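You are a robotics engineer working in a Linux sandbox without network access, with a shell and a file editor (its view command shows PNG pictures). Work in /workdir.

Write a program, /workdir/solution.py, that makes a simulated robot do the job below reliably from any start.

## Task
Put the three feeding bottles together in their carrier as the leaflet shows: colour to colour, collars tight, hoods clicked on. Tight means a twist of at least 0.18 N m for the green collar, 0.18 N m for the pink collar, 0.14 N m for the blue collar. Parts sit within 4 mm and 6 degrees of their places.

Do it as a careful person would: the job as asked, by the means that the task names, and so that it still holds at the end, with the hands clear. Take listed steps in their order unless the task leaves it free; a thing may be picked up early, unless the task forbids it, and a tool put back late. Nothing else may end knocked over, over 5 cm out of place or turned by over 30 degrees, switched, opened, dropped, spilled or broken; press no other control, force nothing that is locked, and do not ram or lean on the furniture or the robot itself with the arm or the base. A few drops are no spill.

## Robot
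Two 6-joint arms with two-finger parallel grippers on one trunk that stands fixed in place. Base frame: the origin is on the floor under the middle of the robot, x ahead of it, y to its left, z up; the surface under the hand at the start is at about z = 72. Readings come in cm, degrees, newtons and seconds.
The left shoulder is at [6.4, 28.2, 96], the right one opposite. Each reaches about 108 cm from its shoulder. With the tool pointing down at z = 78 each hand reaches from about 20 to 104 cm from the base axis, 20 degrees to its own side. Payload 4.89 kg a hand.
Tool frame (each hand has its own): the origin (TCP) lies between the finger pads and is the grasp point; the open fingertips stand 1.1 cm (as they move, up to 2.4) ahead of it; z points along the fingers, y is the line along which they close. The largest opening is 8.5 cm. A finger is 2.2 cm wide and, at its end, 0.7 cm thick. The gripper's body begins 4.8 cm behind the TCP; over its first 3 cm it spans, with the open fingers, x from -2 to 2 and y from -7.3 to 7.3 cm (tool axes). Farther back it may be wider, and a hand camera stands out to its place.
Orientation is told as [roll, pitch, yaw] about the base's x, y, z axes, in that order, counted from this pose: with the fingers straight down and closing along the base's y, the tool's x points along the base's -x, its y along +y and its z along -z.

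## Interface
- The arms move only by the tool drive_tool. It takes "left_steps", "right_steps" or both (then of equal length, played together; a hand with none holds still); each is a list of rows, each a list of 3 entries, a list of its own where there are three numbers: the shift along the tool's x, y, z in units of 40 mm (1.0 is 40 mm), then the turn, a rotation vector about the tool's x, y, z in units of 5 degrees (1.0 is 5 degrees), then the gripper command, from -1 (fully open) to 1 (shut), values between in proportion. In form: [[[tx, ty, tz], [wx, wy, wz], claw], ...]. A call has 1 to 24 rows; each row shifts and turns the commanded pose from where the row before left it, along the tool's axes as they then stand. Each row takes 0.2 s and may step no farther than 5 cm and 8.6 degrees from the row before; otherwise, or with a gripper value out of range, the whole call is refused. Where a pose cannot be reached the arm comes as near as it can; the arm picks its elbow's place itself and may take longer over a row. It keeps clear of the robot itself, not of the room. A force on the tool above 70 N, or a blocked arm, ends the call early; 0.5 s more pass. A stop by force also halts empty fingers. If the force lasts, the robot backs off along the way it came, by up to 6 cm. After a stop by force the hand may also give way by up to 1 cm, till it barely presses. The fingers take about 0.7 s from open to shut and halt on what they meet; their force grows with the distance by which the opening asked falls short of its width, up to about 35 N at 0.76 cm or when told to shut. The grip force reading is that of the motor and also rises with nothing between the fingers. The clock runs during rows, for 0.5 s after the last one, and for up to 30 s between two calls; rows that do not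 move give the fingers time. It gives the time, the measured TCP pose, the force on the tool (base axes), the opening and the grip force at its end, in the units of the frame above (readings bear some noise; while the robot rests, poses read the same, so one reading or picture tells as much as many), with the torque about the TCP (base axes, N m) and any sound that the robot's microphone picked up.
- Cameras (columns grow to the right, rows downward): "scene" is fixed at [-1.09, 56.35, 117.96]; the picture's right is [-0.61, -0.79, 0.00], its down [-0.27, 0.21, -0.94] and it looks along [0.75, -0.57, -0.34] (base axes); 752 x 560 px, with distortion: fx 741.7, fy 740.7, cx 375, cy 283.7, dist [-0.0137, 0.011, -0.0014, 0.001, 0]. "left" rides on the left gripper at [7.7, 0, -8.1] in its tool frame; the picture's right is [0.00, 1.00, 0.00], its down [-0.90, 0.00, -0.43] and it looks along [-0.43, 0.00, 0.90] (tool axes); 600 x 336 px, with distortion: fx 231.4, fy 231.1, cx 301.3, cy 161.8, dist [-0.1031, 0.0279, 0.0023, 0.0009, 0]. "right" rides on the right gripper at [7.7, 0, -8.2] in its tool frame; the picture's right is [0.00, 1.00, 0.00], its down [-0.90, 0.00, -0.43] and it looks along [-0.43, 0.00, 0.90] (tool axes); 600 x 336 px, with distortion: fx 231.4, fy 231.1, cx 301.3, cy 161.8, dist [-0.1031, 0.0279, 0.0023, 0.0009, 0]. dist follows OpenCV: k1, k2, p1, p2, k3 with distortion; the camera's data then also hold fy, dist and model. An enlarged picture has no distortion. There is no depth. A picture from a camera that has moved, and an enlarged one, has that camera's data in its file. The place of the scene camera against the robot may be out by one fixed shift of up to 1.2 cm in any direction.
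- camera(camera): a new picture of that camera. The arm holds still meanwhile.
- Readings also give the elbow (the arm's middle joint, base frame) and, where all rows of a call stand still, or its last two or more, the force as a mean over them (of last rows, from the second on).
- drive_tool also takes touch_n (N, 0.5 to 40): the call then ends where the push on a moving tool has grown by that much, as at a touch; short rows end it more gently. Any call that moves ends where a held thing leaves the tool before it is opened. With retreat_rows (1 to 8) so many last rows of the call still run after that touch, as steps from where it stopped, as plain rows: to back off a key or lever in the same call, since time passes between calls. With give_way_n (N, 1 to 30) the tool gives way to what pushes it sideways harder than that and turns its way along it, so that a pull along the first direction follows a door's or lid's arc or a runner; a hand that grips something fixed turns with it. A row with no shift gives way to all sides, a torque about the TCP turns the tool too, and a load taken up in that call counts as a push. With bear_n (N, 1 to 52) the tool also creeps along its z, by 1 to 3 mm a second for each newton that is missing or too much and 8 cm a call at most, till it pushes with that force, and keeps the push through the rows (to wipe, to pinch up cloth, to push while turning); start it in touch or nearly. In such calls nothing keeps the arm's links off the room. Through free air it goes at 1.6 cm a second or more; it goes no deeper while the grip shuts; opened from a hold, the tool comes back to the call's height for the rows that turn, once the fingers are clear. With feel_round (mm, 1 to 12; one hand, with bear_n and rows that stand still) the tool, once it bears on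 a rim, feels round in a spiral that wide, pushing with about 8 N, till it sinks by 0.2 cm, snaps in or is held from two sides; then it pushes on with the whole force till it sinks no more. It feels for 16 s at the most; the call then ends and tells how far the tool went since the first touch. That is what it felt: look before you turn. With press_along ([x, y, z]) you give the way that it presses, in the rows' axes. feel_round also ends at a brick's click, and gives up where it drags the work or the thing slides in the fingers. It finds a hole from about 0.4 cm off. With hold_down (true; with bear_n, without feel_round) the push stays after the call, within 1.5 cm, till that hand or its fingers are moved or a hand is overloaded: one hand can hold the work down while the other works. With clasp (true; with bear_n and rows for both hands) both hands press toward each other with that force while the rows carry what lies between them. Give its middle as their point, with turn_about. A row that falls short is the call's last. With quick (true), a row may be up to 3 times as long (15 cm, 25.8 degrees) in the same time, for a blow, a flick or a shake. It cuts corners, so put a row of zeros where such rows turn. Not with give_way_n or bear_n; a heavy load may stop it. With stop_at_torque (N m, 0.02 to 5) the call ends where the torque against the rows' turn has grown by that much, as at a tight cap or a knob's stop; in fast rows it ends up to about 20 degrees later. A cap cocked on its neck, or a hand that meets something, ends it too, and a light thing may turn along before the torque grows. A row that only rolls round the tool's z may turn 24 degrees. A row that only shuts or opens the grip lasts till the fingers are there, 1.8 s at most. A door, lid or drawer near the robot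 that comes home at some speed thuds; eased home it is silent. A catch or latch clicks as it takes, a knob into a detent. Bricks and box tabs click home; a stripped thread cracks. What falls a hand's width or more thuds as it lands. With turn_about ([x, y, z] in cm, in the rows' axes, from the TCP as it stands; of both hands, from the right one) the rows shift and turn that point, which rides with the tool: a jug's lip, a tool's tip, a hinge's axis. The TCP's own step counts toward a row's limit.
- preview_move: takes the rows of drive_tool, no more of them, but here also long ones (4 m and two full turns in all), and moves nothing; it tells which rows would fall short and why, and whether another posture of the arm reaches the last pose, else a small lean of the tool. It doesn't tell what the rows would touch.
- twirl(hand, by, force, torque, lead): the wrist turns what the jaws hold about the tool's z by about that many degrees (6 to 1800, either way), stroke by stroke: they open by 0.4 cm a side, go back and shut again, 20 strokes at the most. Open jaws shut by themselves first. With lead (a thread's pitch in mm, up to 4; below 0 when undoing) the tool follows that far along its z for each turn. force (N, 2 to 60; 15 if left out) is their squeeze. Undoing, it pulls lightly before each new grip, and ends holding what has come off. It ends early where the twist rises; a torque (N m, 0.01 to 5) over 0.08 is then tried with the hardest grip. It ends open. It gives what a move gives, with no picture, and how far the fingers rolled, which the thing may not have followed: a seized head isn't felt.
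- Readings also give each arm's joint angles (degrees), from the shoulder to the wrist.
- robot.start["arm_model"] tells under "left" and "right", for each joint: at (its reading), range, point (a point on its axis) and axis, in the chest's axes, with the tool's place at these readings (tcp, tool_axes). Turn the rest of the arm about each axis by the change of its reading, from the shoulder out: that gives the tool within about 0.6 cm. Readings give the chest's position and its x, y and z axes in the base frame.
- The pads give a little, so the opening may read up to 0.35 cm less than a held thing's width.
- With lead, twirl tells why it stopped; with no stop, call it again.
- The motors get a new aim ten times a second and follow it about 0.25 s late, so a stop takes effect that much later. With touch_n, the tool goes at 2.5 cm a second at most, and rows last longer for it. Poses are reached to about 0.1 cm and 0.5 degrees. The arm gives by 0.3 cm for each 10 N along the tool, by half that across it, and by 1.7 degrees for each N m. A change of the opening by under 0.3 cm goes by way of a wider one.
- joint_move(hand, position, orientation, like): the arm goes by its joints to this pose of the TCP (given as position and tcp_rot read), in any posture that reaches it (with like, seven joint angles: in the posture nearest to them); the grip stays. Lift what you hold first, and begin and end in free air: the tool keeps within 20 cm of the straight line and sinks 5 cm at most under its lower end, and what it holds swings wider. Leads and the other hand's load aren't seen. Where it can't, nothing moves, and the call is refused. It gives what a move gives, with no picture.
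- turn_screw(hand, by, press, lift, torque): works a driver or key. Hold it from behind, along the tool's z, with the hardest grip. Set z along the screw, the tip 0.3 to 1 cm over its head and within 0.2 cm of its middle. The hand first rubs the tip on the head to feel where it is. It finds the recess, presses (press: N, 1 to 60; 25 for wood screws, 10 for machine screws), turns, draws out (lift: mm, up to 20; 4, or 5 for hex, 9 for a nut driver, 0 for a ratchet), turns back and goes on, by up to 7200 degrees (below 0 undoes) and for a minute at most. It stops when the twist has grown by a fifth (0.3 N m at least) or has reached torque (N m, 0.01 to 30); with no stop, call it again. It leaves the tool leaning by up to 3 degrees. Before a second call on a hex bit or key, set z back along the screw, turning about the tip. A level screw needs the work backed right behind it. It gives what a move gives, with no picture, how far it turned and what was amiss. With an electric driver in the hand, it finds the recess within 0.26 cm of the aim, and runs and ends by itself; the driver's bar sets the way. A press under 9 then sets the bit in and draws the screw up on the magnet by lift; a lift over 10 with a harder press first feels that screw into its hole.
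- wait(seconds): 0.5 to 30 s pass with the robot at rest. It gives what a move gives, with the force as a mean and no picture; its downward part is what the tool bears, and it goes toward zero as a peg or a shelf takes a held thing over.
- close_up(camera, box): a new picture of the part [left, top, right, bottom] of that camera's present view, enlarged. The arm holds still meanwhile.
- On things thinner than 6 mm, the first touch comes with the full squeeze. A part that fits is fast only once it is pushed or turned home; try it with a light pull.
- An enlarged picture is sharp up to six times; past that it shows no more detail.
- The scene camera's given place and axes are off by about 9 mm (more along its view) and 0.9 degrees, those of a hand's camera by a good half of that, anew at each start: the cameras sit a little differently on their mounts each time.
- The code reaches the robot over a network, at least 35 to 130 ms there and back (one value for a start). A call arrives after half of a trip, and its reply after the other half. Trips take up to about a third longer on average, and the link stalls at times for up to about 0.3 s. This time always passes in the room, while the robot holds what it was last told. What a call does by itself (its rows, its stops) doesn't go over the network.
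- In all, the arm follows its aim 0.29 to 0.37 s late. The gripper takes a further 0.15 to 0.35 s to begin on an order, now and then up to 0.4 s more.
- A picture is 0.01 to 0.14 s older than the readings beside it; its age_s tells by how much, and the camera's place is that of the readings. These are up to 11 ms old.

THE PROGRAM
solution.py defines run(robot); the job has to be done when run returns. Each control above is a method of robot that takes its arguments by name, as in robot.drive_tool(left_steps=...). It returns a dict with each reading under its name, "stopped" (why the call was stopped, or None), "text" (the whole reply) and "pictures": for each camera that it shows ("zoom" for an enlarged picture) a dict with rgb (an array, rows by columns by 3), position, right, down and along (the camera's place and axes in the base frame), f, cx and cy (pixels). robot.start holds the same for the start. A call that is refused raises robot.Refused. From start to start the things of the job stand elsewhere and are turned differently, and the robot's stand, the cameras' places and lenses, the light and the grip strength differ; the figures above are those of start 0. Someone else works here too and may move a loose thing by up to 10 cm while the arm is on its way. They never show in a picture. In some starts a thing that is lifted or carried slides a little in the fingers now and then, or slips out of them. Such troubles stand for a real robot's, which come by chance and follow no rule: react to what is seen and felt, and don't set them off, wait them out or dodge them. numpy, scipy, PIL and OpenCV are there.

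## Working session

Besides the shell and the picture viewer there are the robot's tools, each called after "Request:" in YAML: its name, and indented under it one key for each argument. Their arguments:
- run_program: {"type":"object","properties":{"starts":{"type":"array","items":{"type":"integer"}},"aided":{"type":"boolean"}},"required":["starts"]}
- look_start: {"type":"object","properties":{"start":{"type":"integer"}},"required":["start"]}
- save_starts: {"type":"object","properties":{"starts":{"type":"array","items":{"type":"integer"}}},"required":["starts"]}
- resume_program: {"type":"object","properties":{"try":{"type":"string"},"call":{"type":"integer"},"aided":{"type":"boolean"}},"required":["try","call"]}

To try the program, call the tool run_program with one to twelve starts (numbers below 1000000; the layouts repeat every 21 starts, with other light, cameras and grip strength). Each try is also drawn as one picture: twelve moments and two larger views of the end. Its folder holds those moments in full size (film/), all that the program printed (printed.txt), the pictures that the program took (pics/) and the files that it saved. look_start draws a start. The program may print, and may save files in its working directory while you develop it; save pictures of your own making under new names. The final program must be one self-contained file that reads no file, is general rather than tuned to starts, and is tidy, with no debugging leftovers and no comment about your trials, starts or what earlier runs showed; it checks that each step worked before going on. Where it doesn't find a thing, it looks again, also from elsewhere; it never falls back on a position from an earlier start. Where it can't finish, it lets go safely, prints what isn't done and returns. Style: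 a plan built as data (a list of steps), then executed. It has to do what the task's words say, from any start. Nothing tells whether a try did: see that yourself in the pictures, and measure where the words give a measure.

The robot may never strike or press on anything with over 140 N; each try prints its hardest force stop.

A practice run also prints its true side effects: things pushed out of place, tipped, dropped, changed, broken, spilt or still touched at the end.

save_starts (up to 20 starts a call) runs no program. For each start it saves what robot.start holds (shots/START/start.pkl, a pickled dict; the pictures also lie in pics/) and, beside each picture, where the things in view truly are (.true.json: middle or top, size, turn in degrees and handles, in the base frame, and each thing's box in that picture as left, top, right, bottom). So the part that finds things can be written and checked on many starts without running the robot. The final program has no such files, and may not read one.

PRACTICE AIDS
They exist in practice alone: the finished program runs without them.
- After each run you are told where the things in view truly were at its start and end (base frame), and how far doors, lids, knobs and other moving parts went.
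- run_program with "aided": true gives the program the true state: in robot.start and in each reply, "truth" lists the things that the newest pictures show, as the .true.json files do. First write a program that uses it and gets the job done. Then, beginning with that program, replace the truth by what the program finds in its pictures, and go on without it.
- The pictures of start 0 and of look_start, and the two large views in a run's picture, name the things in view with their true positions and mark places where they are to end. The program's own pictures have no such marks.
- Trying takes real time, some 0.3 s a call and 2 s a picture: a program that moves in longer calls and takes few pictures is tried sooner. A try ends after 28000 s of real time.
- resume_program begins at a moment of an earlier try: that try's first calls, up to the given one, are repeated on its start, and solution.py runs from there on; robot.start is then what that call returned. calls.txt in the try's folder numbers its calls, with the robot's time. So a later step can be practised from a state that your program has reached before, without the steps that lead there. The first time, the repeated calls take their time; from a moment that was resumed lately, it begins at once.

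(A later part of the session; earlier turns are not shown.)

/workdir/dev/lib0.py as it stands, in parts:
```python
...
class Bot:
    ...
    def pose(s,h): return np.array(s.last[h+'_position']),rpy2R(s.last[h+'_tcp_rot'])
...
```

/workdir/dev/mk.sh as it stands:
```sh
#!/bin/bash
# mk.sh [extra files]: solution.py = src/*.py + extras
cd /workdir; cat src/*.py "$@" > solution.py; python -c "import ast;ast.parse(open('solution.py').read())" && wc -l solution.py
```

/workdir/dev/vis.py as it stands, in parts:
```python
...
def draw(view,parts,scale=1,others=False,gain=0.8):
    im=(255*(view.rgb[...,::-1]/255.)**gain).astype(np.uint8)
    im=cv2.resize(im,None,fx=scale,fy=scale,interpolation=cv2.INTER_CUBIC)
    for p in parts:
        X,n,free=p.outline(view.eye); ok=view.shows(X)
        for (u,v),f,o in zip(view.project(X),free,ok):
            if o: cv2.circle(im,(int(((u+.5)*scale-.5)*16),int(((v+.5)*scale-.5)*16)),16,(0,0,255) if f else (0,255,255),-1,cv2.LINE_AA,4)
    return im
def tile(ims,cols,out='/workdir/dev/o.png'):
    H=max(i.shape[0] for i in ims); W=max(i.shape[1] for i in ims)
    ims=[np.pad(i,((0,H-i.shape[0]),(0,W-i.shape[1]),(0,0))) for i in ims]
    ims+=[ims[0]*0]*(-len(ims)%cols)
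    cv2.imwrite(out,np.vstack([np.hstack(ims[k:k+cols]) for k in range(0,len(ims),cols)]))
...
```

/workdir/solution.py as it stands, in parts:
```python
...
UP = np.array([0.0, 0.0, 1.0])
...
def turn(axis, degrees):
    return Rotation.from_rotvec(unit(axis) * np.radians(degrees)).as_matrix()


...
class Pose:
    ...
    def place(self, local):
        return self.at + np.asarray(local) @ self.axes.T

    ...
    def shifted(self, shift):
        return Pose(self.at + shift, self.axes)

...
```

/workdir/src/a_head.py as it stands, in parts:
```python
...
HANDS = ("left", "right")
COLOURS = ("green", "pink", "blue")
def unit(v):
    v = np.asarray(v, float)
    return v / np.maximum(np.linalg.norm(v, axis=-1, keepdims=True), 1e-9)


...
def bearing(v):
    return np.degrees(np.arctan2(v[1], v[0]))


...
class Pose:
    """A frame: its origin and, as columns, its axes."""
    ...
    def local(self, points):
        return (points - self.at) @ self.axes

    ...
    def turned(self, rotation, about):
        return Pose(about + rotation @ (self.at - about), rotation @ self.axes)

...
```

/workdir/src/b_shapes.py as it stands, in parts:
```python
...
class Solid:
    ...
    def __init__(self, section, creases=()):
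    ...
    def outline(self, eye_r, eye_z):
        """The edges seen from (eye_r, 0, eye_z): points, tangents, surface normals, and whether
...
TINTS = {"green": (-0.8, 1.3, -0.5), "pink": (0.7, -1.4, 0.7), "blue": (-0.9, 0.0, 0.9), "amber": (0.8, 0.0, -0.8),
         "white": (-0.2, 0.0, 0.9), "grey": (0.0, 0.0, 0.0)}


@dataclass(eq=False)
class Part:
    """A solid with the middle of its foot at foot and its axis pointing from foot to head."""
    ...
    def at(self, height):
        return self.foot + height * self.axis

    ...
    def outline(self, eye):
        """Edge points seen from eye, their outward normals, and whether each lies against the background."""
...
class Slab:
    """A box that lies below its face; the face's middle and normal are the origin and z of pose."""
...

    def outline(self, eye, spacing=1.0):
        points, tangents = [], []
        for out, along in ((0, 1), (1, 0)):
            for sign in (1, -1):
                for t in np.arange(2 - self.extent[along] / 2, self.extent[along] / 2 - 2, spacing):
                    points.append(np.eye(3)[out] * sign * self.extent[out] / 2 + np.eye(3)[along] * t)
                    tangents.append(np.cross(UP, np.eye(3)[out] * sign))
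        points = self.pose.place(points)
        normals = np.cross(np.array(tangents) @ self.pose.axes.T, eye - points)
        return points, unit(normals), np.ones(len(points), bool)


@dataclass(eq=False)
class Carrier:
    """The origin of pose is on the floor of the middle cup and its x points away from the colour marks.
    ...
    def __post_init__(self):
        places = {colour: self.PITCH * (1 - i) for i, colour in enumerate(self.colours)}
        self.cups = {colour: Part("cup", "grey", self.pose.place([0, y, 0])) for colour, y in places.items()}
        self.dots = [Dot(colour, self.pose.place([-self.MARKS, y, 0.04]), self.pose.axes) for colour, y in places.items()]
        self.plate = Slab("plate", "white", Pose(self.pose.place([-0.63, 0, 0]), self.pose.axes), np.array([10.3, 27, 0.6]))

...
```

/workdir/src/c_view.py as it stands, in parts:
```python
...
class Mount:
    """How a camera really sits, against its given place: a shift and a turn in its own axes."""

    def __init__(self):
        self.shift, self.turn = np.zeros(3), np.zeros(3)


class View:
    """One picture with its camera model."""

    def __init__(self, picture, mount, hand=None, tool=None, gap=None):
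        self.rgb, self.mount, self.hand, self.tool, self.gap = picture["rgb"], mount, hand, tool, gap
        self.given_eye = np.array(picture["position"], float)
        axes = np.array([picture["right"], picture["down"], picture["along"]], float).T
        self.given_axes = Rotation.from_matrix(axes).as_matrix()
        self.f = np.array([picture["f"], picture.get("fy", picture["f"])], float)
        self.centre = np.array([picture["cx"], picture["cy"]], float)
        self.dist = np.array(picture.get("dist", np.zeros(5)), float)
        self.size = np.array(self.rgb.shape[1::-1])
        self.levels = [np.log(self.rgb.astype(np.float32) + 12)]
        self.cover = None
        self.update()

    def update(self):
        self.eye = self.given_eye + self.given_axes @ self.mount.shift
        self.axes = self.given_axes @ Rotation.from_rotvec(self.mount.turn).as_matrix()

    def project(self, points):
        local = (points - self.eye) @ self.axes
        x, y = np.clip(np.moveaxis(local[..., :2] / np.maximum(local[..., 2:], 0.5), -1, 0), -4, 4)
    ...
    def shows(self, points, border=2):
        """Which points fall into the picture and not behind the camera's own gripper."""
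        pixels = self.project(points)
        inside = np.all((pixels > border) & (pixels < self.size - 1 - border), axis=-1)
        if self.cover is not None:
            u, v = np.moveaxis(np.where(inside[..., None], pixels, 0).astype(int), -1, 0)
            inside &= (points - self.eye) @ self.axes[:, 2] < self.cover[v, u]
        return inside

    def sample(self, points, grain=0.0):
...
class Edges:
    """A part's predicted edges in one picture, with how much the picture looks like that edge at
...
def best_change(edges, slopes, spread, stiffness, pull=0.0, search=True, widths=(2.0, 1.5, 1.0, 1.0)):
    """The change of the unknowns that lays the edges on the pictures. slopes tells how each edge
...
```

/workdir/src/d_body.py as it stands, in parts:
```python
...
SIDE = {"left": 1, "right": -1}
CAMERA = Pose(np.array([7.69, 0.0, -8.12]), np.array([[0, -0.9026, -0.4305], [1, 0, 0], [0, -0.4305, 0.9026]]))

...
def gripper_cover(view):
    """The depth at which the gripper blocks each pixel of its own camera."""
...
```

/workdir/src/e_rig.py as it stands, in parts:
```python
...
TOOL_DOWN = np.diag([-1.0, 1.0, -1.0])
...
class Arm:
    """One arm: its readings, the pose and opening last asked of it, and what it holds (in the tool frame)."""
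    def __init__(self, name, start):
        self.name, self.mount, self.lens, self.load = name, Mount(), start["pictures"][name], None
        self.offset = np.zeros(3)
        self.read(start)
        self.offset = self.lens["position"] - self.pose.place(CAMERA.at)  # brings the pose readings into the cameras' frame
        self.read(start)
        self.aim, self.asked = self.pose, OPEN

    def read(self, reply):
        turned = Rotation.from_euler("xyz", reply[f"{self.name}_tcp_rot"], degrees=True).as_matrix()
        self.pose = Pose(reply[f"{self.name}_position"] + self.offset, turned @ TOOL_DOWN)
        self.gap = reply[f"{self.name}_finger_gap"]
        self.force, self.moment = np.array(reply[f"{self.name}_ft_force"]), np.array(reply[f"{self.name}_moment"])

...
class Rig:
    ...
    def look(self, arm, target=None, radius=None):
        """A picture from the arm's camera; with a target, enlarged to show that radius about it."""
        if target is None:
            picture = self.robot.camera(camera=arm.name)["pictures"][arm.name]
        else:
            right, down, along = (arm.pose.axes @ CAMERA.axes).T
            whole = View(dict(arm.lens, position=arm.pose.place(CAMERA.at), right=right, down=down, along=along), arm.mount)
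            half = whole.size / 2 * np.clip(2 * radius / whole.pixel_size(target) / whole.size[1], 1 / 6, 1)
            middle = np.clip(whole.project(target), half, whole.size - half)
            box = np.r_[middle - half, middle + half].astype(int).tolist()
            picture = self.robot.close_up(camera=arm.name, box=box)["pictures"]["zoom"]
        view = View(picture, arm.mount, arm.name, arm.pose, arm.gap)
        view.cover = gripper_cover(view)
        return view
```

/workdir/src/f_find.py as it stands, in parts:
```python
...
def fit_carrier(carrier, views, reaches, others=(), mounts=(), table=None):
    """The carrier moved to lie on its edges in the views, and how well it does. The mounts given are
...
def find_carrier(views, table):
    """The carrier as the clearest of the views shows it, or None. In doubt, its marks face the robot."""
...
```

Request:
run_program:
  starts: [1,2,5,6,7,9,13,16]
  aided: true

```text
start 1: the program ran to its end; ended at 58 s after 72 calls; force stops 0; side effects: none; picture: runs/013_start1/film.png
truly, at the start (base frame, cm): green feeding bottle middle [76.8, 22.3, 78.6], turned -108.0 degrees; vent tube middle [71.3, 37.0, 76.3], turned -11.0 degrees; teat middle [70.0, 23.6, 75.0], turned 88.0 degrees; pink feeding bottle middle [61.5, 37.1, 77.6], turned 124.0 degrees; vent tube middle [62.9, 27.2, 74.2], turned 14.0 degrees; teat middle [46.4, 16.7, 74.5], turned 133.0 degrees; blue feeding bottle middle [65.4, 15.0, 78.6], turned 76.0 degrees; vent tube middle [51.6, 6.9, 74.2], turned 41.0 degrees; teat middle [60.0, -5.8, 75.0], turned -28.0 degrees; green collar middle [65.2, -43.0, 73.0], turned 98.0 degrees; green hood middle [75.5, -30.7, 75.5], turned 57.0 degrees; pink collar middle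 [72.4, -21.3, 74.0], turned -178.0 degrees; pink hood middle [72.4, -42.7, 75.0], turned -88.0 degrees; blue collar middle [48.6, -5.0, 74.0], turned -75.0 degrees; blue hood middle [57.1, -36.0, 75.5], turned -21.0 degrees; grey draining board middle [63.5, -3.0, 74.7], turned -90.0 degrees
truly, at the end (base frame, cm): green feeding bottle middle [76.8, 22.3, 78.6], turned -108.0 degrees; vent tube middle [71.3, 37.0, 76.3], turned -11.0 degrees; teat middle [70.0, 23.6, 75.0], turned 88.0 degrees; pink feeding bottle middle [61.5, 37.1, 77.6], turned 124.0 degrees; vent tube middle [62.9, 27.2, 74.2], turned 14.0 degrees; teat middle [46.4, 16.7, 74.5], turned 133.0 degrees; blue feeding bottle middle [65.4, 15.0, 78.6], turned 76.0 degrees; vent tube middle [51.6, 6.9, 74.2], turned 41.0 degrees; teat middle [60.0, -5.8, 75.0], turned -28.0 degrees; green collar middle [65.2, -43.0, 73.0], turned 98.0 degrees; green hood middle [75.5, -30.7, 75.5], turned 57.0 degrees; pink collar middle [72.4, -21.3, 74.0], turned -178.0 degrees; pink hood middle [72.4, -42.7, 75.0], turned -88.0 degrees; blue collar middle [48.6, -5.0, 74.0], turned -75.0 degrees; blue hood middle [57.1, -36.0, 75.5], turned -21.0 degrees; bottle carrier middle [68.9, -3.0, 74.9], turned -90.0 degrees
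54 [69.3 -3.3 73.6]

start 2: the program ran to its end; ended at 60 s after 72 calls; force stops 0; side effects: none; picture: runs/013_start2/film.png
truly, at the start (base frame, cm): green feeding bottle middle [67.4, 21.0, 78.6], turned -107.0 degrees; vent tube middle [40.6, 4.8, 76.3], turned 27.0 degrees; teat middle [72.7, 12.3, 75.0], turned -15.0 degrees; pink feeding bottle middle [43.8, 32.8, 78.6], turned -109.0 degrees; vent tube middle [48.6, 10.4, 74.2], turned -6.0 degrees; teat middle [47.9, -13.2, 75.0], turned 126.0 degrees; blue feeding bottle middle [66.6, 47.5, 74.6], turned 173.0 degrees; vent tube middle [56.2, 31.1, 74.2], turned -72.0 degrees; teat middle [61.7, -22.1, 75.0], turned 15.0 degrees; green collar middle [69.2, -33.5, 74.0], turned -127.0 degrees; green hood middle [47.9, -39.6, 74.5], turned -114.0 degrees; pink collar middle [41.7, -6.6, 73.6], turned -174.0 degrees; pink hood middle [41.0, -26.2, 75.0], turned -164.0 degrees; blue collar middle [41.5, 17.5, 73.6], turned -121.0 degrees; blue hood middle [72.4, -24.7, 75.5], turned 178.0 degrees; bottle carrier middle [63.9, 2.0, 74.9], turned -90.0 degrees
truly, at the end (base frame, cm): green feeding bottle middle [67.4, 21.0, 78.6], turned -107.0 degrees; vent tube middle [40.6, 4.8, 76.3], turned 27.0 degrees; teat middle [72.7, 12.3, 75.0], turned -15.0 degrees; pink feeding bottle middle [43.8, 32.8, 78.6], turned -109.0 degrees; vent tube middle [48.6, 10.4, 74.2], turned -6.0 degrees; teat middle [47.9, -13.2, 75.0], turned 126.0 degrees; blue feeding bottle middle [66.6, 47.5, 74.6], turned 173.0 degrees; vent tube middle [56.2, 31.1, 74.2], turned -72.0 degrees; teat middle [61.7, -22.1, 75.0], turned 15.0 degrees; green collar middle [69.2, -33.5, 74.0], turned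 -127.0 degrees; green hood middle [47.9, -39.6, 74.5], turned -114.0 degrees; pink collar middle [41.7, -6.6, 73.6], turned -174.0 degrees; pink hood middle [41.0, -26.2, 75.0], turned -164.0 degrees; blue collar middle [41.5, 17.5, 73.6], turned -121.0 degrees; blue hood middle [72.4, -24.7, 75.5], turned 178.0 degrees; bottle carrier middle [63.9, 2.0, 74.9], turned -90.0 degrees
54 [64.2  1.7 73.6]

start 5: the program ran to its end; ended at 60 s after 72 calls; force stops 0; side effects: none; picture: runs/013_start5/film.png
truly, at the start (base frame, cm): green feeding bottle middle [70.3, 19.8, 78.6], turned -75.0 degrees; vent tube middle [44.4, 5.9, 73.6], turned -135.0 degrees; teat middle [54.2, 30.7, 74.5], turned -125.0 degrees; pink feeding bottle middle [63.2, 36.5, 74.6], turned -180.0 degrees; vent tube middle [40.5, 19.1, 76.3], turned 175.0 degrees; teat middle [66.2, 10.4, 75.0], turned 33.0 degrees; blue feeding bottle middle [53.8, 10.8, 78.6], turned 174.0 degrees; vent tube middle [58.0, 19.8, 74.2], turned -112.0 degrees; teat middle [51.4, -25.8, 75.0], turned -178.0 degrees; green collar middle [63.2, -37.4, 74.0], turned 151.0 degrees; green hood middle [41.3, -19.3, 75.0], turned -76.0 degrees; pink collar middle [51.2, -46.1, 73.7], turned -127.0 degrees; pink hood middle [46.6, -36.1, 75.5], turned -25.0 degrees; blue collar middle [55.3, -37.0, 74.0], turned -175.0 degrees; blue hood middle [75.3, -35.8, 75.1], turned 158.0 degrees; grey draining board middle [58.5, -8.0, 74.7], turned -90.0 degrees
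truly, at the end (base frame, cm): green feeding bottle middle [70.3, 19.8, 78.6], turned -75.0 degrees; vent tube middle [44.4, 5.9, 73.6], turned -135.0 degrees; teat middle [54.2, 30.7, 74.5], turned -125.0 degrees; pink feeding bottle middle [63.2, 36.5, 74.6], turned -180.0 degrees; vent tube middle [40.5, 19.1, 76.3], turned 175.0 degrees; teat middle [66.2, 10.4, 75.0], turned 33.0 degrees; blue feeding bottle middle [53.8, 10.8, 78.6], turned 174.0 degrees; vent tube middle [58.0, 19.8, 74.2], turned -112.0 degrees; teat middle [51.4, -25.8, 75.0], turned -178.0 degrees; green collar middle [63.2, -37.4, 74.0], turned 151.0 degrees; green hood middle [41.3, -19.3, 75.0], turned -76.0 degrees; pink collar middle [51.2, -46.1, 73.7], turned -127.0 degrees; pink hood middle [46.6, -36.1, 75.5], turned -25.0 degrees; blue collar middle [55.3, -37.0, 74.0], turned -175.0 degrees; blue hood middle [75.3, -35.8, 75.1], turned 158.0 degrees; bottle carrier middle [63.9, -8.0, 74.9], turned -90.0 degrees
54 [63.9 -8.8 73.6]

start 6: the program ran to its end; ended at 60 s after 72 calls; force stops 0; side effects: none; picture: runs/013_start6/film.png
truly, at the start (base frame, cm): green feeding bottle middle [51.3, 22.0, 78.6], turned -173.0 degrees; vent tube middle [37.4, 15.6, 76.3], turned 2.0 degrees; teat middle [52.5, 31.9, 74.0], turned 81.0 degrees; pink feeding bottle middle [77.9, 24.4, 74.6], turned -85.0 degrees; vent tube middle [36.7, -12.2, 76.3], turned 14.0 degrees; teat middle [36.5, -18.9, 74.5], turned 164.0 degrees; blue feeding bottle middle [48.2, 1.6, 78.6], turned -100.0 degrees; vent tube middle [36.3, 2.1, 76.3], turned 83.0 degrees; teat middle [36.2, -25.3, 74.0], turned 103.0 degrees; green collar middle [42.8, -34.5, 74.0],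 turned -4.0 degrees; green hood middle [62.5, -42.9, 75.5], turned -135.0 degrees; pink collar middle [66.3, -31.5, 74.0], turned 115.0 degrees; pink hood middle [45.0, -7.5, 75.5], turned -177.0 degrees; blue collar middle [45.2, -43.0, 74.0], turned 91.0 degrees; blue hood middle [57.5, -27.9, 75.5], turned 54.0 degrees; bottle carrier middle [58.9, -8.0, 74.9], turned -90.0 degrees
truly, at the end (base frame, cm): green feeding bottle middle [51.3, 22.0, 78.6], turned -173.0 degrees; vent tube middle [37.4, 15.6, 76.3], turned 2.0 degrees; teat middle [52.5, 31.9, 74.0], turned 81.0 degrees; pink feeding bottle middle [77.9, 24.4, 74.6], turned -85.0 degrees; vent tube middle [36.7, -12.2, 76.3], turned 14.0 degrees; teat middle [36.5, -18.9, 74.5], turned 164.0 degrees; blue feeding bottle middle [48.2, 1.6, 78.6], turned -100.0 degrees; vent tube middle [36.3, 2.1, 76.3], turned 83.0 degrees; teat middle [36.2, -25.3, 74.0], turned 103.0 degrees; green collar middle [42.8, -34.5, 74.0], turned -4.0 degrees; green hood middle [62.5, -42.9, 75.5], turned -135.0 degrees; pink collar middle [66.3, -31.5, 74.0], turned 115.0 degrees; pink hood middle [45.0, -7.5, 75.5], turned -177.0 degrees; blue collar middle [45.2, -43.0, 74.0], turned 91.0 degrees; blue hood middle [57.5, -27.9, 75.5], turned 54.0 degrees; bottle carrier middle [58.9, -8.0, 74.9], turned -90.0 degrees
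54 [59.3 -8.6 73.6]

start 7: the program ran to its end; ended at 57 s after 72 calls; force stops 0; side effects: none; picture: runs/013_start7/film.png
truly, at the start (base frame, cm): green feeding bottle middle [73.3, 19.6, 78.6], turned -14.0 degrees; vent tube middle [60.6, 23.8, 74.2], turned 74.0 degrees; teat middle [52.9, -1.0, 75.0], turned 28.0 degrees; pink feeding bottle middle [66.6, 38.2, 74.6], turned 14.0 degrees; vent tube middle [49.0, 11.7, 74.2], turned -74.0 degrees; teat middle [41.4, 1.7, 74.0], turned -91.0 degrees; blue feeding bottle middle [61.1, 33.3, 77.6], turned -28.0 degrees; vent tube middle [50.9, 21.5, 74.2], turned 135.0 degrees; teat middle [41.3, -40.3, 74.0], turned 156.0 degrees; green collar middle [49.9, -9.5, 74.0], turned -47.0 degrees; green hood middle [53.8, -22.3, 75.5], turned -116.0 degrees; pink collar middle [41.4, -29.5, 73.5], turned 141.0 degrees; pink hood middle [55.3, -32.4, 75.5], turned -88.0 degrees; blue collar middle [45.6, -20.9, 74.0], turned -59.0 degrees; blue hood middle [53.8, -39.7, 75.5], turned 159.0 degrees; bottle carrier middle [63.9, -8.0, 74.9], turned -90.0 degrees
truly, at the end (base frame, cm): green feeding bottle middle [73.3, 19.6, 78.6], turned -14.0 degrees; vent tube middle [60.6, 23.8, 74.2], turned 74.0 degrees; teat middle [52.9, -1.0, 75.0], turned 28.0 degrees; pink feeding bottle middle [66.6, 38.2, 74.6], turned 14.0 degrees; vent tube middle [49.0, 11.7, 74.2], turned -74.0 degrees; teat middle [41.4, 1.7, 74.0], turned -91.0 degrees; blue feeding bottle middle [61.1, 33.3, 77.6], turned -28.0 degrees; vent tube middle [50.9, 21.5, 74.2], turned 135.0 degrees; teat middle [41.3, -40.3, 74.0], turned 156.0 degrees; green collar middle [49.9, -9.5, 74.0], turned -47.0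 degrees; green hood middle [53.8, -22.3, 75.5], turned -116.0 degrees; pink collar middle [41.4, -29.5, 73.5], turned 141.0 degrees; pink hood middle [55.3, -32.4, 75.5], turned -88.0 degrees; blue collar middle [45.6, -20.9, 74.0], turned -59.0 degrees; blue hood middle [53.8, -39.7, 75.5], turned 159.0 degrees; bottle carrier middle [63.9, -8.0, 74.9], turned -90.0 degrees
54 [64.4 -8.  73.6]

start 9: the program ran to its end; ended at 56 s after 72 calls; force stops 0; side effects: none; picture: runs/013_start9/film.png
truly, at the start (base frame, cm): green feeding bottle middle [49.1, 27.4, 77.6], turned -129.0 degrees; vent tube middle [35.5, -2.3, 76.3], turned 130.0 degrees; teat middle [49.8, 18.4, 75.0], turned -178.0 degrees; pink feeding bottle middle [76.8, 13.1, 74.6], turned 91.0 degrees; vent tube middle [56.5, 27.6, 76.3], turned -95.0 degrees; teat middle [36.6, -40.1, 74.0], turned -101.0 degrees; blue feeding bottle middle [60.4, 6.3, 78.6], turned 17.0 degrees; vent tube middle [68.3, -6.6, 73.7], turned -149.0 degrees; teat middle [36.0, -17.6, 74.0], turned -134.0 degrees; green collar middle [52.8, -38.5, 74.0], turned -114.0 degrees; green hood middle [36.2, -49.3, 75.0], turned -12.0 degrees; pink collar middle [49.2, -47.9, 74.0], turned 79.0 degrees; pink hood middle [45.1, -7.2, 75.5], turned -27.0 degrees; blue collar middle [44.5, -15.9, 74.0], turned 0.0 degrees; blue hood middle [66.8, -47.7, 75.5], turned 140.0 degrees; bottle leaflet middle [82.1, -16.5, 85.3], turned -90.0 degrees
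truly, at the end (base frame, cm): green feeding bottle middle [49.1, 27.4, 77.6], turned -129.0 degrees; vent tube middle [35.5, -2.3, 76.3], turned 130.0 degrees; teat middle [49.8, 18.4, 75.0], turned -178.0 degrees; pink feeding bottle middle [76.8, 13.1, 74.6], turned 91.0 degrees; vent tube middle [56.5, 27.6, 76.3], turned -95.0 degrees; teat middle [36.6, -40.1, 74.0], turned -101.0 degrees; blue feeding bottle middle [60.4, 6.3, 78.6], turned 17.0 degrees; vent tube middle [68.3, -6.6, 73.7], turned -149.0 degrees; teat middle [36.0, -17.6, 74.0], turned -134.0 degrees; green collar middle [52.8, -38.5, 74.0], turned -114.0 degrees; green hood middle [36.2, -49.3, 75.0], turned -12.0 degrees; pink collar middle [49.2, -47.9, 74.0], turned 79.0 degrees; pink hood middle [45.1, -7.2, 75.5], turned -27.0 degrees; blue collar middle [44.5, -15.9, 74.0], turned 0.0 degrees; blue hood middle [66.8, -47.7, 75.5], turned 140.0 degrees; bottle carrier middle [58.9, -13.0, 74.9], turned -90.0 degrees
54 [ 59.6 -12.2  73.6]

start 13: the program ran to its end; ended at 55 s after 72 calls; force stops 0; side effects: none; picture: runs/013_start13/film.png
truly, at the start (base frame, cm): green feeding bottle middle [45.7, 23.1, 78.6], turned 84.0 degrees; vent tube middle [45.9, 14.0, 74.2], turned -163.0 degrees; teat middle [31.9, 24.9, 74.5], turned -171.0 degrees; pink feeding bottle middle [54.3, 32.1, 77.6], turned -69.0 degrees; vent tube middle [37.3, 30.9, 76.3], turned -9.0 degrees; teat middle [43.7, -24.4, 75.0], turned 5.0 degrees; blue feeding bottle middle [33.8, 7.3, 78.6], turned -22.0 degrees; vent tube middle [62.4, 25.1, 73.6], turned 120.0 degrees; teat middle [32.1, -15.4, 74.6], turned 161.0 degrees; green collar middle [52.3, -49.3, 73.0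], turned 27.0 degrees; green hood middle [43.4, -49.4, 74.5], turned 176.0 degrees; pink collar middle [51.2, -27.9, 74.0], turned 121.0 degrees; pink hood middle [32.0, -38.0, 75.2], turned 171.0 degrees; blue collar middle [31.7, -1.7, 73.6], turned -114.0 degrees; blue hood middle [65.6, -39.0, 75.1], turned -164.0 degrees; bottle leaflet middle [77.2, -6.8, 85.3], turned -91.0 degrees
truly, at the end (base frame, cm): green feeding bottle middle [45.7, 23.1, 78.6], turned 84.0 degrees; vent tube middle [45.9, 14.0, 74.2], turned -163.0 degrees; teat middle [31.9, 24.9, 74.5], turned -171.0 degrees; pink feeding bottle middle [54.3, 32.1, 77.6], turned -69.0 degrees; vent tube middle [37.3, 30.9, 76.3], turned -9.0 degrees; teat middle [43.7, -24.4, 75.0], turned 5.0 degrees; blue feeding bottle middle [33.8, 7.3, 78.6], turned -22.0 degrees; vent tube middle [62.4, 25.1, 73.6], turned 120.0 degrees; teat middle [32.1, -15.4, 74.6], turned 161.0 degrees; green collar middle [52.3, -49.3, 73.0], turned 27.0 degrees; green hood middle [43.4, -49.4, 74.5], turned 176.0 degrees; pink collar middle [51.2, -27.9, 74.0], turned 121.0 degrees; pink hood middle [32.0, -38.0, 75.2], turned 171.0 degrees; blue collar middle [31.7, -1.7, 73.6], turned -114.0 degrees; blue hood middle [65.6, -39.0, 75.1], turned -164.0 degrees; bottle carrier middle [53.9, -8.0, 74.9], turned -90.0 degrees
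54 [55.1 -8.6 73.6]

start 16: the program ran to its end; ended at 60 s after 72 calls; force stops 0; side effects: none; picture: runs/013_start16/film.png
truly, at the start (base frame, cm): green feeding bottle middle [76.2, 27.4, 77.6], turned -43.0 degrees; vent tube middle [47.5, 5.4, 74.2], turned 118.0 degrees; teat middle [54.9, 7.9, 75.0], turned 85.0 degrees; pink feeding bottle middle [54.5, 28.9, 78.6], turned -9.0 degrees; vent tube middle [41.6, 1.2, 76.3], turned 70.0 degrees; teat middle [41.5, 11.7, 74.5], turned -85.0 degrees; blue feeding bottle middle [72.9, -6.5, 78.6], turned -92.0 degrees; vent tube middle [62.3, 16.4, 74.2], turned -65.0 degrees; teat middle [41.4, 19.6, 74.0], turned 67.0 degrees; green collar middle [51.8, -17.0, 74.0], turned -111.0 degrees; green hood middle [58.1, -34.8, 75.5], turned -172.0 degrees; pink collar middle [46.2, -37.7, 74.0], turned -62.0 degrees; pink hood middle [51.6, -3.0, 75.5], turned -9.0 degrees; blue collar middle [70.4, -34.6, 74.0], turned 31.0 degrees; blue hood middle [66.9, -26.8, 75.5], turned -100.0 degrees; bottle carrier middle [63.9, -3.0, 74.9], turned -90.0 degrees
truly, at the end (base frame, cm): green feeding bottle middle [76.2, 27.4, 77.6], turned -43.0 degrees; vent tube middle [47.5, 5.4, 74.2], turned 118.0 degrees; teat middle [54.9, 7.9, 75.0], turned 85.0 degrees; pink feeding bottle middle [54.5, 28.9, 78.6], turned -9.0 degrees; vent tube middle [41.6, 1.2, 76.3], turned 70.0 degrees; teat middle [41.5, 11.7, 74.5], turned -85.0 degrees; blue feeding bottle middle [72.9, -6.5, 78.6], turned -92.0 degrees; vent tube middle [62.3, 16.4, 74.2], turned -65.0 degrees; teat middle [41.4, 19.6, 74.0], turned 67.0 degrees; green collar middle [51.8, -17.0, 74.0], turned -111.0 degrees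; green hood middle [58.1, -34.8, 75.5], turned -172.0 degrees; pink collar middle [46.2, -37.7, 74.0], turned -62.0 degrees; pink hood middle [51.6, -3.0, 75.5], turned -9.0 degrees; blue collar middle [70.4, -34.6, 74.0], turned 31.0 degrees; blue hood middle [66.9, -26.8, 75.5], turned -100.0 degrees; bottle carrier middle [63.9, -3.0, 74.9], turned -90.0 degrees
54 [64.4 -2.9 73.6]
```

```bash
cd /workdir && cat >> dev/vis.py <<'E'
def load_survey(s):
    f=sorted(glob.glob(f'/workdir/runs/01[1-3]_start{s}/survey.pkl'))[-1]; D=pickle.load(open(f,'rb')); M={h:Mount() for h in HANDS}; V=[]
    for d in D['data']:
        p=dict(d['pic']); p['rgb']=cv2.imdecode(p['rgb'],1); v=View(p,M[d['hand']],d['hand'],Pose(*d['pose']),d['gap']); v.tag=d['tag']; v.cover=gripper_cover(v); V.append(v)
    T={(t['name'],tuple(np.round(t['centre']))):t for t in D['truth']}
    for f in glob.glob(f'/workdir/shots/{s}/pics/*.true.json'):
        for t in json.load(open(f))['things']: T[(t['name'],tuple(np.round(t['centre'])))]=t
    return V,M,list(T.values())
SV=(0,1,2,3,5,6,7,9,13,16)
E
cat > dev/c2.py <<'E'
exec(open('/workdir/dev/vis.py').read())
out={}
for s in SV:
    V,M,T=load_survey(s); tc=np.array([t for t in T if 'carrier' in t['name']][0]['centre'])+[0.63,0,-1.3]
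    ref=None; line=f'{s}:'
    for tags in (('S4z','S1z','C1z','C2z','C3z','C4z'),('S1z','C1z','C2z','C4z'),('C1z','C2z','C3z','C4z'),('C1z','C2z','C3z')):
        for m in M.values(): m.__init__()
        for v in V: v.update()
        c=find_carrier([v for v in V if v.tag=='O'],72); t=time.time()
        c,sc=fit_carrier(c,[v for v in V if v.tag in tags],(2,1.2,0.7,0.4,0.25,0.2),mounts=list(M.values()),table=72)
        # effect at a point 17 cm ahead
        x=np.concatenate([np.r_[m.shift+np.cross(m.turn,[0,0,17])] for m in M.values()])
        if ref is None:
            ref=x; out[s]=({h:(m.shift,m.turn) for h,m in M.items()},c.pose.at,c.pose.axes)
            line+=f' {c.pose.at-tc} yaw {bearing(c.pose.axes[:,0]):.2f} sc {sc:.2f} t {time.time()-t:.1f} turn {np.degrees(np.abs([m.turn for m in M.values()]).max()):.2f} sh {np.abs([m.shift for m in M.values()]).max():.2f}'
        else: line+=f' | {np.abs(x-ref).max():.3f} z {c.pose.at[2]-73.6:.2f}'
    print(line)
pickle.dump(out,open('/workdir/dev/mounts.pkl','wb'))
E
python dev/c2.py
```

```text
0: [ 0.04  -0.042 -0.024] yaw -0.04 sc 0.51 t 1.0 turn 0.20 sh 0.78 | 0.056 z 0.04 | 0.071 z 0.02 | 0.200 z 0.08
1: [-0.051  0.021 -0.03 ] yaw 0.14 sc 0.52 t 1.1 turn 0.58 sh 0.73 | 0.076 z 0.02 | 0.042 z 0.02 | 0.159 z 0.20
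2: [ 0.048  0.053 -0.024] yaw 0.06 sc 0.52 t 1.1 turn 0.64 sh 1.14 | 0.220 z 0.16 | 0.048 z 0.04 | 0.272 z -0.08
3: [-0.123 -0.072 -0.069] yaw 0.06 sc 0.49 t 1.0 turn 0.73 sh 1.07 | 0.032 z -0.07 | 0.053 z -0.04 | 0.299 z 0.03
5: [-0.049  0.103 -0.055] yaw 0.32 sc 0.52 t 1.0 turn 0.67 sh 1.05 | 0.038 z -0.05 | 0.096 z -0.01 | 0.282 z 0.08
6: [-0.093  0.045 -0.05 ] yaw 0.18 sc 0.51 t 1.0 turn 0.43 sh 0.63 | 0.056 z -0.10 | 0.044 z -0.01 | 0.131 z 0.15
7: [ 0.058 -0.02  -0.047] yaw 0.10 sc 0.51 t 1.0 turn 0.36 sh 1.13 | 0.082 z -0.02 | 0.099 z 0.01 | 0.232 z -0.06
9: [-0.117  0.091 -0.095] yaw 0.29 sc 0.52 t 1.2 turn 1.10 sh 1.60 | 0.074 z -0.02 | 0.081 z -0.02 | 0.290 z 0.07
13: [-0.085 -0.078 -0.088] yaw -0.01 sc 0.51 t 1.0 turn 0.62 sh 0.95 | 0.040 z -0.10 | 0.058 z -0.07 | 0.361 z -0.18
16: [-0.071  0.023 -0.065] yaw 0.19 sc 0.50 t 1.0 turn 0.41 sh 0.57 | 0.167 z -0.27 | 0.042 z -0.04 | 0.261 z 0.26
```

```bash
cd /workdir && cat > dev/c3.py <<'E'
exec(open('/workdir/dev/vis.py').read())
for s in SV:
    V,M,T=load_survey(s); tc=np.array([t for t in T if 'carrier' in t['name']][0]['centre'])+[0.63,0,-1.3]
    st=pickle.load(open(f'shots/{s}/start.pkl','rb')); line=f'{s}:'
    c0=find_carrier([v for v in V if v.tag=='O'],72)
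    for h in HANDS:
        c,sc=fit_carrier(c0,[v for v in V if v.tag[-1]=='z' and v.hand==h],(2,1.2,0.7,0.4,0.25,0.2),mounts=[M[h]],table=72)
        line+=f' {h} {(c.pose.at-tc).round(2)} {bearing(c.pose.axes[:,0]):.2f} off {Arm(h,st).offset.round(2)}'
    print(line)
E
python dev/c3.py
```

```text
0: left [ 0.08 -0.05  0.06] -0.18 off [ 0.09 -0.01  0.04] right [-0.09 -0.07 -0.09] 0.04 off [-0.08 -0.05 -0.04]
1: left [-0.02 -0.06  0.02] -0.05 off [-0.01 -0.1   0.07] right [-0.07  0.07 -0.04] 0.23 off [-0.05  0.03 -0.01]
2: left [0.06 0.07 0.01] -0.05 off [0.09 0.09 0.09] right [-0.03 -0.08 -0.05] 0.15 off [-0.   -0.08 -0.03]
3: left [ 0.05 -0.1   0.02] -0.03 off [ 0.1  -0.1   0.03] right [-0.14 -0.07 -0.1 ] 0.10 off [-0.07 -0.03 -0.03]
5: left [-0.12  0.08 -0.01] 0.01 off [-0.11  0.05  0.03] right [ 0.03  0.09 -0.08] 0.15 off [ 0.08  0.05 -0.03]
6: left [-0.12 -0.02 -0.01] -0.03 off [-0.07 -0.04  0.04] right [-0.04  0.12 -0.06] 0.07 off [ 0.02  0.11 -0.04]
7: left [0.09 0.07 0.03] -0.04 off [0.08 0.05 0.05] right [ 0.03 -0.08 -0.09] 0.05 off [ 0.02 -0.11 -0.04]
9: left [-0.13  0.07 -0.01] -0.10 off [ 0.1   0.08 -0.42] right [ 0.06  0.07 -0.12] 0.08 off [ 0.1   0.06 -0.03]
13: left [ 0.03  0.03 -0.01] -0.15 off [0.13 0.03 0.06] right [-0.1  -0.09 -0.12] 0.05 off [ 0.   -0.09 -0.01]
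16: left [-0.03 -0.13 -0.  ] -0.00 off [-0.03 -0.11  0.07] right [-0.08  0.05 -0.09] 0.18 off [-0.06  0.05 -0.05]
```

```bash
cd /workdir && python - <<'E'
s=open('src/e_rig.py').read()
s=s.replace('''        self.offset = np.zeros(3)
        self.read(start)
        self.offset = self.lens["position"] - self.pose.place(CAMERA.at)  # brings the pose readings into the cameras' frame
''','')
s=s.replace('''Pose(reply[f"{self.name}_position"] + self.offset, turned @ TOOL_DOWN)''','''Pose(np.array(reply[f"{self.name}_position"], float), turned @ TOOL_DOWN)''')
s=s.replace('''            right, down, along = (arm.pose.axes @ CAMERA.axes).T
            whole = View(dict(arm.lens, position=arm.pose.place(CAMERA.at), right=right, down=down, along=along), arm.mount)
''','''            whole = View(arm.lens, arm.mount, arm.pose, arm.gap)
''')
s=s.replace('''        view = View(picture, arm.mount, arm.name, arm.pose, arm.gap)
        view.cover = gripper_cover(view)
        return view
''','''        return View(picture, arm.mount, arm.pose, arm.gap)
''')
open('src/e_rig.py','w').write(s)
s=open('src/c_view.py').read()
a=s.index('    def __init__(self, picture, mount'); b=s.index('        self.f = ')
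s=s[:a]+'''    def __init__(self, picture, mount, tool, gap):
        self.rgb, self.mount, self.tool, self.gap = picture["rgb"], mount, tool, gap
'''+s[b:]
s=s.replace('''        self.cover = None
        self.update()

    def update(self):
        self.eye = self.given_eye + self.given_axes @ self.mount.shift
        self.axes = self.given_axes @ Rotation.from_rotvec(self.mount.turn).as_matrix()
''','''        self.update()

    def update(self):
        """Takes up the mount's present calibration."""
        self.eye = self.tool.place(CAMERA.at + CAMERA.axes @ self.mount.shift)
        self.axes = self.tool.axes @ CAMERA.axes @ Rotation.from_rotvec(self.mount.turn).as_matrix()
        self.cover = None
''')
s=s.replace('''        if self.cover is not None:
            u, v = np.moveaxis(np.where(inside[..., None], pixels, 0).astype(int), -1, 0)
            inside &= (points - self.eye) @ self.axes[:, 2] < self.cover[v, u]
        return inside
''','''        if self.cover is None:
            self.cover = gripper_cover(self)
        u, v = np.moveaxis(np.where(inside[..., None], pixels, 0).astype(int), -1, 0)
        return inside & ((points - self.eye) @ self.axes[:, 2] < self.cover[v, u])
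''')
s=s.replace('"""How a camera really sits, against its given place: a shift and a turn in its own axes."""','"""How a hand camera really sits, against its nominal place: a shift and a turn in its own axes."""')
s=s.replace('"""One picture with its camera model."""','"""A hand camera\'s picture, taken with the tool at that pose and the fingers that far open."""')
open('src/c_view.py','w').write(s)
s=open('src/d_body.py').read()
s=s.replace("CAMERA = Pose(np.array([7.69, 0.0, -8.12]), np.array([[0, -0.9026, -0.4305], [1, 0, 0], [0, -0.4305, 0.9026]]))","CAMERA = Pose(np.array([7.69, 0.0, -8.12]), turn([0, 1, 0], -25.5) @ turn(UP, 90))")
s=s.replace("    axes = Rotation.from_matrix(axes).as_matrix()\n","")
open('src/d_body.py','w').write(s)
s=open('dev/vis.py').read()
s=s.replace("v=View(p,M[d['hand']],d['hand'],Pose(*d['pose']),d['gap']); v.tag=d['tag']; v.cover=gripper_cover(v); V.append(v)","v=View(p,M[d['hand']],Pose(*d['pose']).shifted(-off[d['hand']]),d['gap']); v.tag=d['tag']; v.hand=d['hand']; V.append(v)")
s=s.replace("M={h:Mount() for h in HANDS}; V=[]","M={h:Mount() for h in HANDS}; V=[]\n    st=pickle.load(open(f'/workdir/shots/{s}/start.pkl','rb')); off={h:st['pictures'][h]['position']-Arm(h,st).pose.place(CAMERA.at) for h in HANDS}")
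open('dev/vis.py','w').write(s)
E
python -c "
exec(open('dev/vis.py').read()); print(CAMERA.axes)"; python dev/c2.py
```

```text
[[ 0.    -0.903 -0.431]
 [ 1.     0.     0.   ]
 [ 0.    -0.431  0.903]]
0: [-0.025  0.01   0.018] yaw -0.05 sc 0.55 t 3.5 turn 0.24 sh 0.80 | 0.063 z -0.07 | 0.051 z 0.02 | 0.060 z 0.11
1: [-0.034  0.012  0.02 ] yaw -0.07 sc 0.54 t 2.3 turn 0.50 sh 0.82 | 0.046 z 0.05 | 0.058 z 0.06 | 0.063 z 0.07
2: [-0.035  0.005 -0.007] yaw -0.01 sc 0.56 t 3.0 turn 0.36 sh 1.18 | 0.017 z -0.02 | 0.046 z 0.02 | 0.091 z 0.12
3: [-0.04   0.009 -0.031] yaw 0.01 sc 0.53 t 2.2 turn 0.62 sh 1.06 | 0.018 z -0.04 | 0.051 z -0.01 | 0.076 z -0.01
5: [-0.024  0.037 -0.044] yaw 0.09 sc 0.55 t 2.4 turn 0.42 sh 0.96 | 0.117 z -0.17 | 0.071 z -0.03 | 0.163 z 0.17
6: [-0.034  0.024  0.029] yaw 0.34 sc 0.53 t 2.2 turn 0.76 sh 0.53 | 0.078 z 0.08 | 0.074 z 0.12 | 0.129 z 0.21
7: [-0.04   0.011 -0.04 ] yaw 0.01 sc 0.53 t 2.3 turn 0.33 sh 1.12 | 0.041 z -0.08 | 0.110 z -0.04 | 0.090 z -0.03
9: [-0.013  0.03   0.004] yaw 0.04 sc 0.56 t 2.6 turn 0.89 sh 1.25 | 0.042 z 0.02 | 0.078 z 0.02 | 0.079 z 0.04
13: [-0.021 -0.003 -0.006] yaw -0.02 sc 0.54 t 2.4 turn 0.52 sh 0.77 | 0.038 z -0.05 | 0.036 z 0.01 | 0.062 z 0.09
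16: [-0.037  0.012  0.019] yaw 0.04 sc 0.54 t 2.3 turn 0.59 sh 0.68 | 0.065 z 0.07 | 0.058 z 0.05 | 0.107 z -0.00
```

```bash
cd /workdir && python - <<'E'
s=open('src/b_shapes.py').read()
s=s.replace("self.pose.place([-0.63, 0, 0])","self.pose.place([-0.6, 0, 0])")
a=s.index("    def outline(self, eye, spacing=1.0):"); b=s.index("@dataclass(eq=False)\nclass Carrier")
s=s[:a]+'''    def outline(self, eye, spacing=1.0):
        points, tangents = [], []
        for out, sign in product((0, 1), (1, -1)):
            outward, along = sign * np.eye(3)[out], np.eye(3)[1 - out]
            flank_seen = self.pose.local(eye) @ outward > self.extent[out] / 2
            for t in np.arange(2 - self.extent[1 - out] / 2, self.extent[1 - out] / 2 - 2, spacing):
                points.append((outward / 2 - UP * flank_seen) * self.extent + t * along)
                tangents.append(np.cross(UP, outward))
        points = self.pose.place(points)
        normals = np.cross(np.array(tangents) @ self.pose.axes.T, eye - points)
        return points, unit(normals), np.ones(len(points), bool)


'''+s[b:]
s=s.replace('''"white": (-0.2, 0.0, 0.9), "grey": (0.0, 0.0, 0.0)}''','''"white": (-0.2, 0.0, 0.9), "slate": (-0.9, 0.0, 0.8), "paper": (-0.7, 0.0, 1.0), "grey": (0.0, 0.0, 0.0)}''')
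open('src/b_shapes.py','w').write(s)
E
cat >> src/f_find.py <<'E'
def fit_slab(slab, views, reaches):
    """The slab slid and turned on the table to lie on its edges in the views, and how well it does."""
    for reach in reaches:
        edges = [e for e in (Edges(slab, view, reach) for view in views) if e.count > 4]
        if not edges:
            return slab, 0.0
        slopes = [np.c_[e.normals[:, :2], np.cross(e.points - slab.pose.at, e.normals) @ UP] for e in edges]
        change, score = best_change(edges, slopes, np.array([0.5, 0.5, 0.015]) * reach, np.zeros((3, 3)))
        pose = slab.pose.turned(turn(UP, np.degrees(change[2])), slab.pose.at).shifted([*change[:2], 0])
        slab = replace(slab, pose=pose)
    return slab, score


def find_board(views, carrier, table):
    """The draining board that the carrier stands on, and its pegs."""
    guess = Slab("board", "slate", Pose(carrier.pose.place([-6.0, 0, -0.6]), carrier.pose.axes), np.array([30.0, 74.0, 1.0]))
    board, score = fit_slab(guess, views, (8, 3, 1.5, 0.8))
    return board, score


def find_leaflet(views, carrier, table):
    """The leaflet, which leans back behind the carrier."""
    leaning = carrier.pose.axes @ turn([0, 1, 0], -63.2)
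    guesses = [Slab("leaflet", "paper", Pose(carrier.pose.place([x, y, 13.25 - Carrier.RISE]), leaning), np.array([29.7, 42.0, 0.2]))
               for x, y in product((19, 27), (-24, -12, 0, 12, 24))]
    return max((fit_slab(guess, views, (10, 5, 2.5, 1.2)) for guess in guesses), key=lambda each: each[1])


E
cat >> dev/vis.py <<'E'
def load_cal(s):
    V,M,T=load_survey(s); m,at,ax=pickle.load(open('/workdir/dev/mounts.pkl','rb'))[s]
    for h in HANDS: M[h].shift,M[h].turn=m[h]
    for v in V: v.update()
    return V,Carrier(Pose(at,ax),COLOURS),T
E
cat > dev/c4.py <<'E'
exec(open('/workdir/dev/vis.py').read())
ims=[]
for s in SV:
    V,c,T=load_cal(s); W=[v for v in V if v.tag[-1]!='z']; t=time.time()
    b,sb=find_board(W,c,72); l,sl=find_leaflet(W,c,72)
    tl=[t for t in T if 'leaflet' in t['name']]
    print(s,(b.pose.at-c.pose.at).round(2),round(bearing(b.pose.axes[:,0]),1),round(sb,2),'| leaf',(l.pose.at-c.pose.at).round(1),round(bearing(l.pose.axes[:,1]),1),round(sl,2),[((l.pose.at-t['centre']).round(2),t['yaw']) for t in tl],round(time.time()-t,1))
    if s in(0,5,9): ims+=[draw(v,[b,l]) for v in W if v.tag in('S1','S4') and v.hand=='left']+[draw(v,[b,l]) for v in W if v.tag=='S3' and v.hand=='right']
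tile(ims,3)
E
python dev/c4.py
```

```text
0 [-6.09 -0.03 -0.6 ] -0.0 0.67 | leaf [ 21.6 -10.2  11.7] 91.8 0.85 [(array([-2.6 , -0.13, -0.03]), -88.0)] 3.5
1 [-6.07 -0.11 -0.6 ] -0.1 0.71 | leaf [21.1 -2.9 11.6] 83.6 0.83 [] 3.1
2 [-6.07 -0.   -0.6 ] 0.0 0.64 | leaf [21.1  0.  11.6] 90.7 0.77 [] 3.5
3 [-6.09 -0.03 -0.6 ] -0.0 0.73 | leaf [21.3 -8.2 11.6] 90.0 0.81 [(array([-2.67,  0.01, -0.08]), -90.0)] 3.2
5 [-6.07 -0.05 -0.6 ] 0.1 0.71 | leaf [21.7  1.9 11.6] 91.8 0.8 [] 3.0
6 [-6.12 -0.1  -0.6 ] 0.3 0.74 | leaf [21.   2.8 11.7] 90.3 0.85 [(array([-2.78,  0.05, -0.02]), -90.0)] 3.2
7 [-6.08 -0.09 -0.6 ] -0.1 0.77 | leaf [20.6 -4.  11.6] 83.4 0.84 [(array([-2.56,  0.27, -0.09]), -96.0)] 3.0
9 [-6.07 -0.08 -0.6 ] -0.0 0.73 | leaf [19.9 -3.5 11.7] 90.4 0.77 [(array([-2.71, -0.01, -0.05]), -90.0)] 3.1
13 [-6.08 -0.06 -0.6 ] -0.0 0.64 | leaf [20.   1.2 11.6] 89.4 0.8 [(array([-2.67, -0.01, -0.06]), -91.0)] 3.0
16 [-6.09 -0.08 -0.6 ] 0.0 0.72 | leaf [20.7  0.3 11.6] 88.1 0.7 [(array([-2.65,  0.01, -0.03]), -92.0)] 3.0
```

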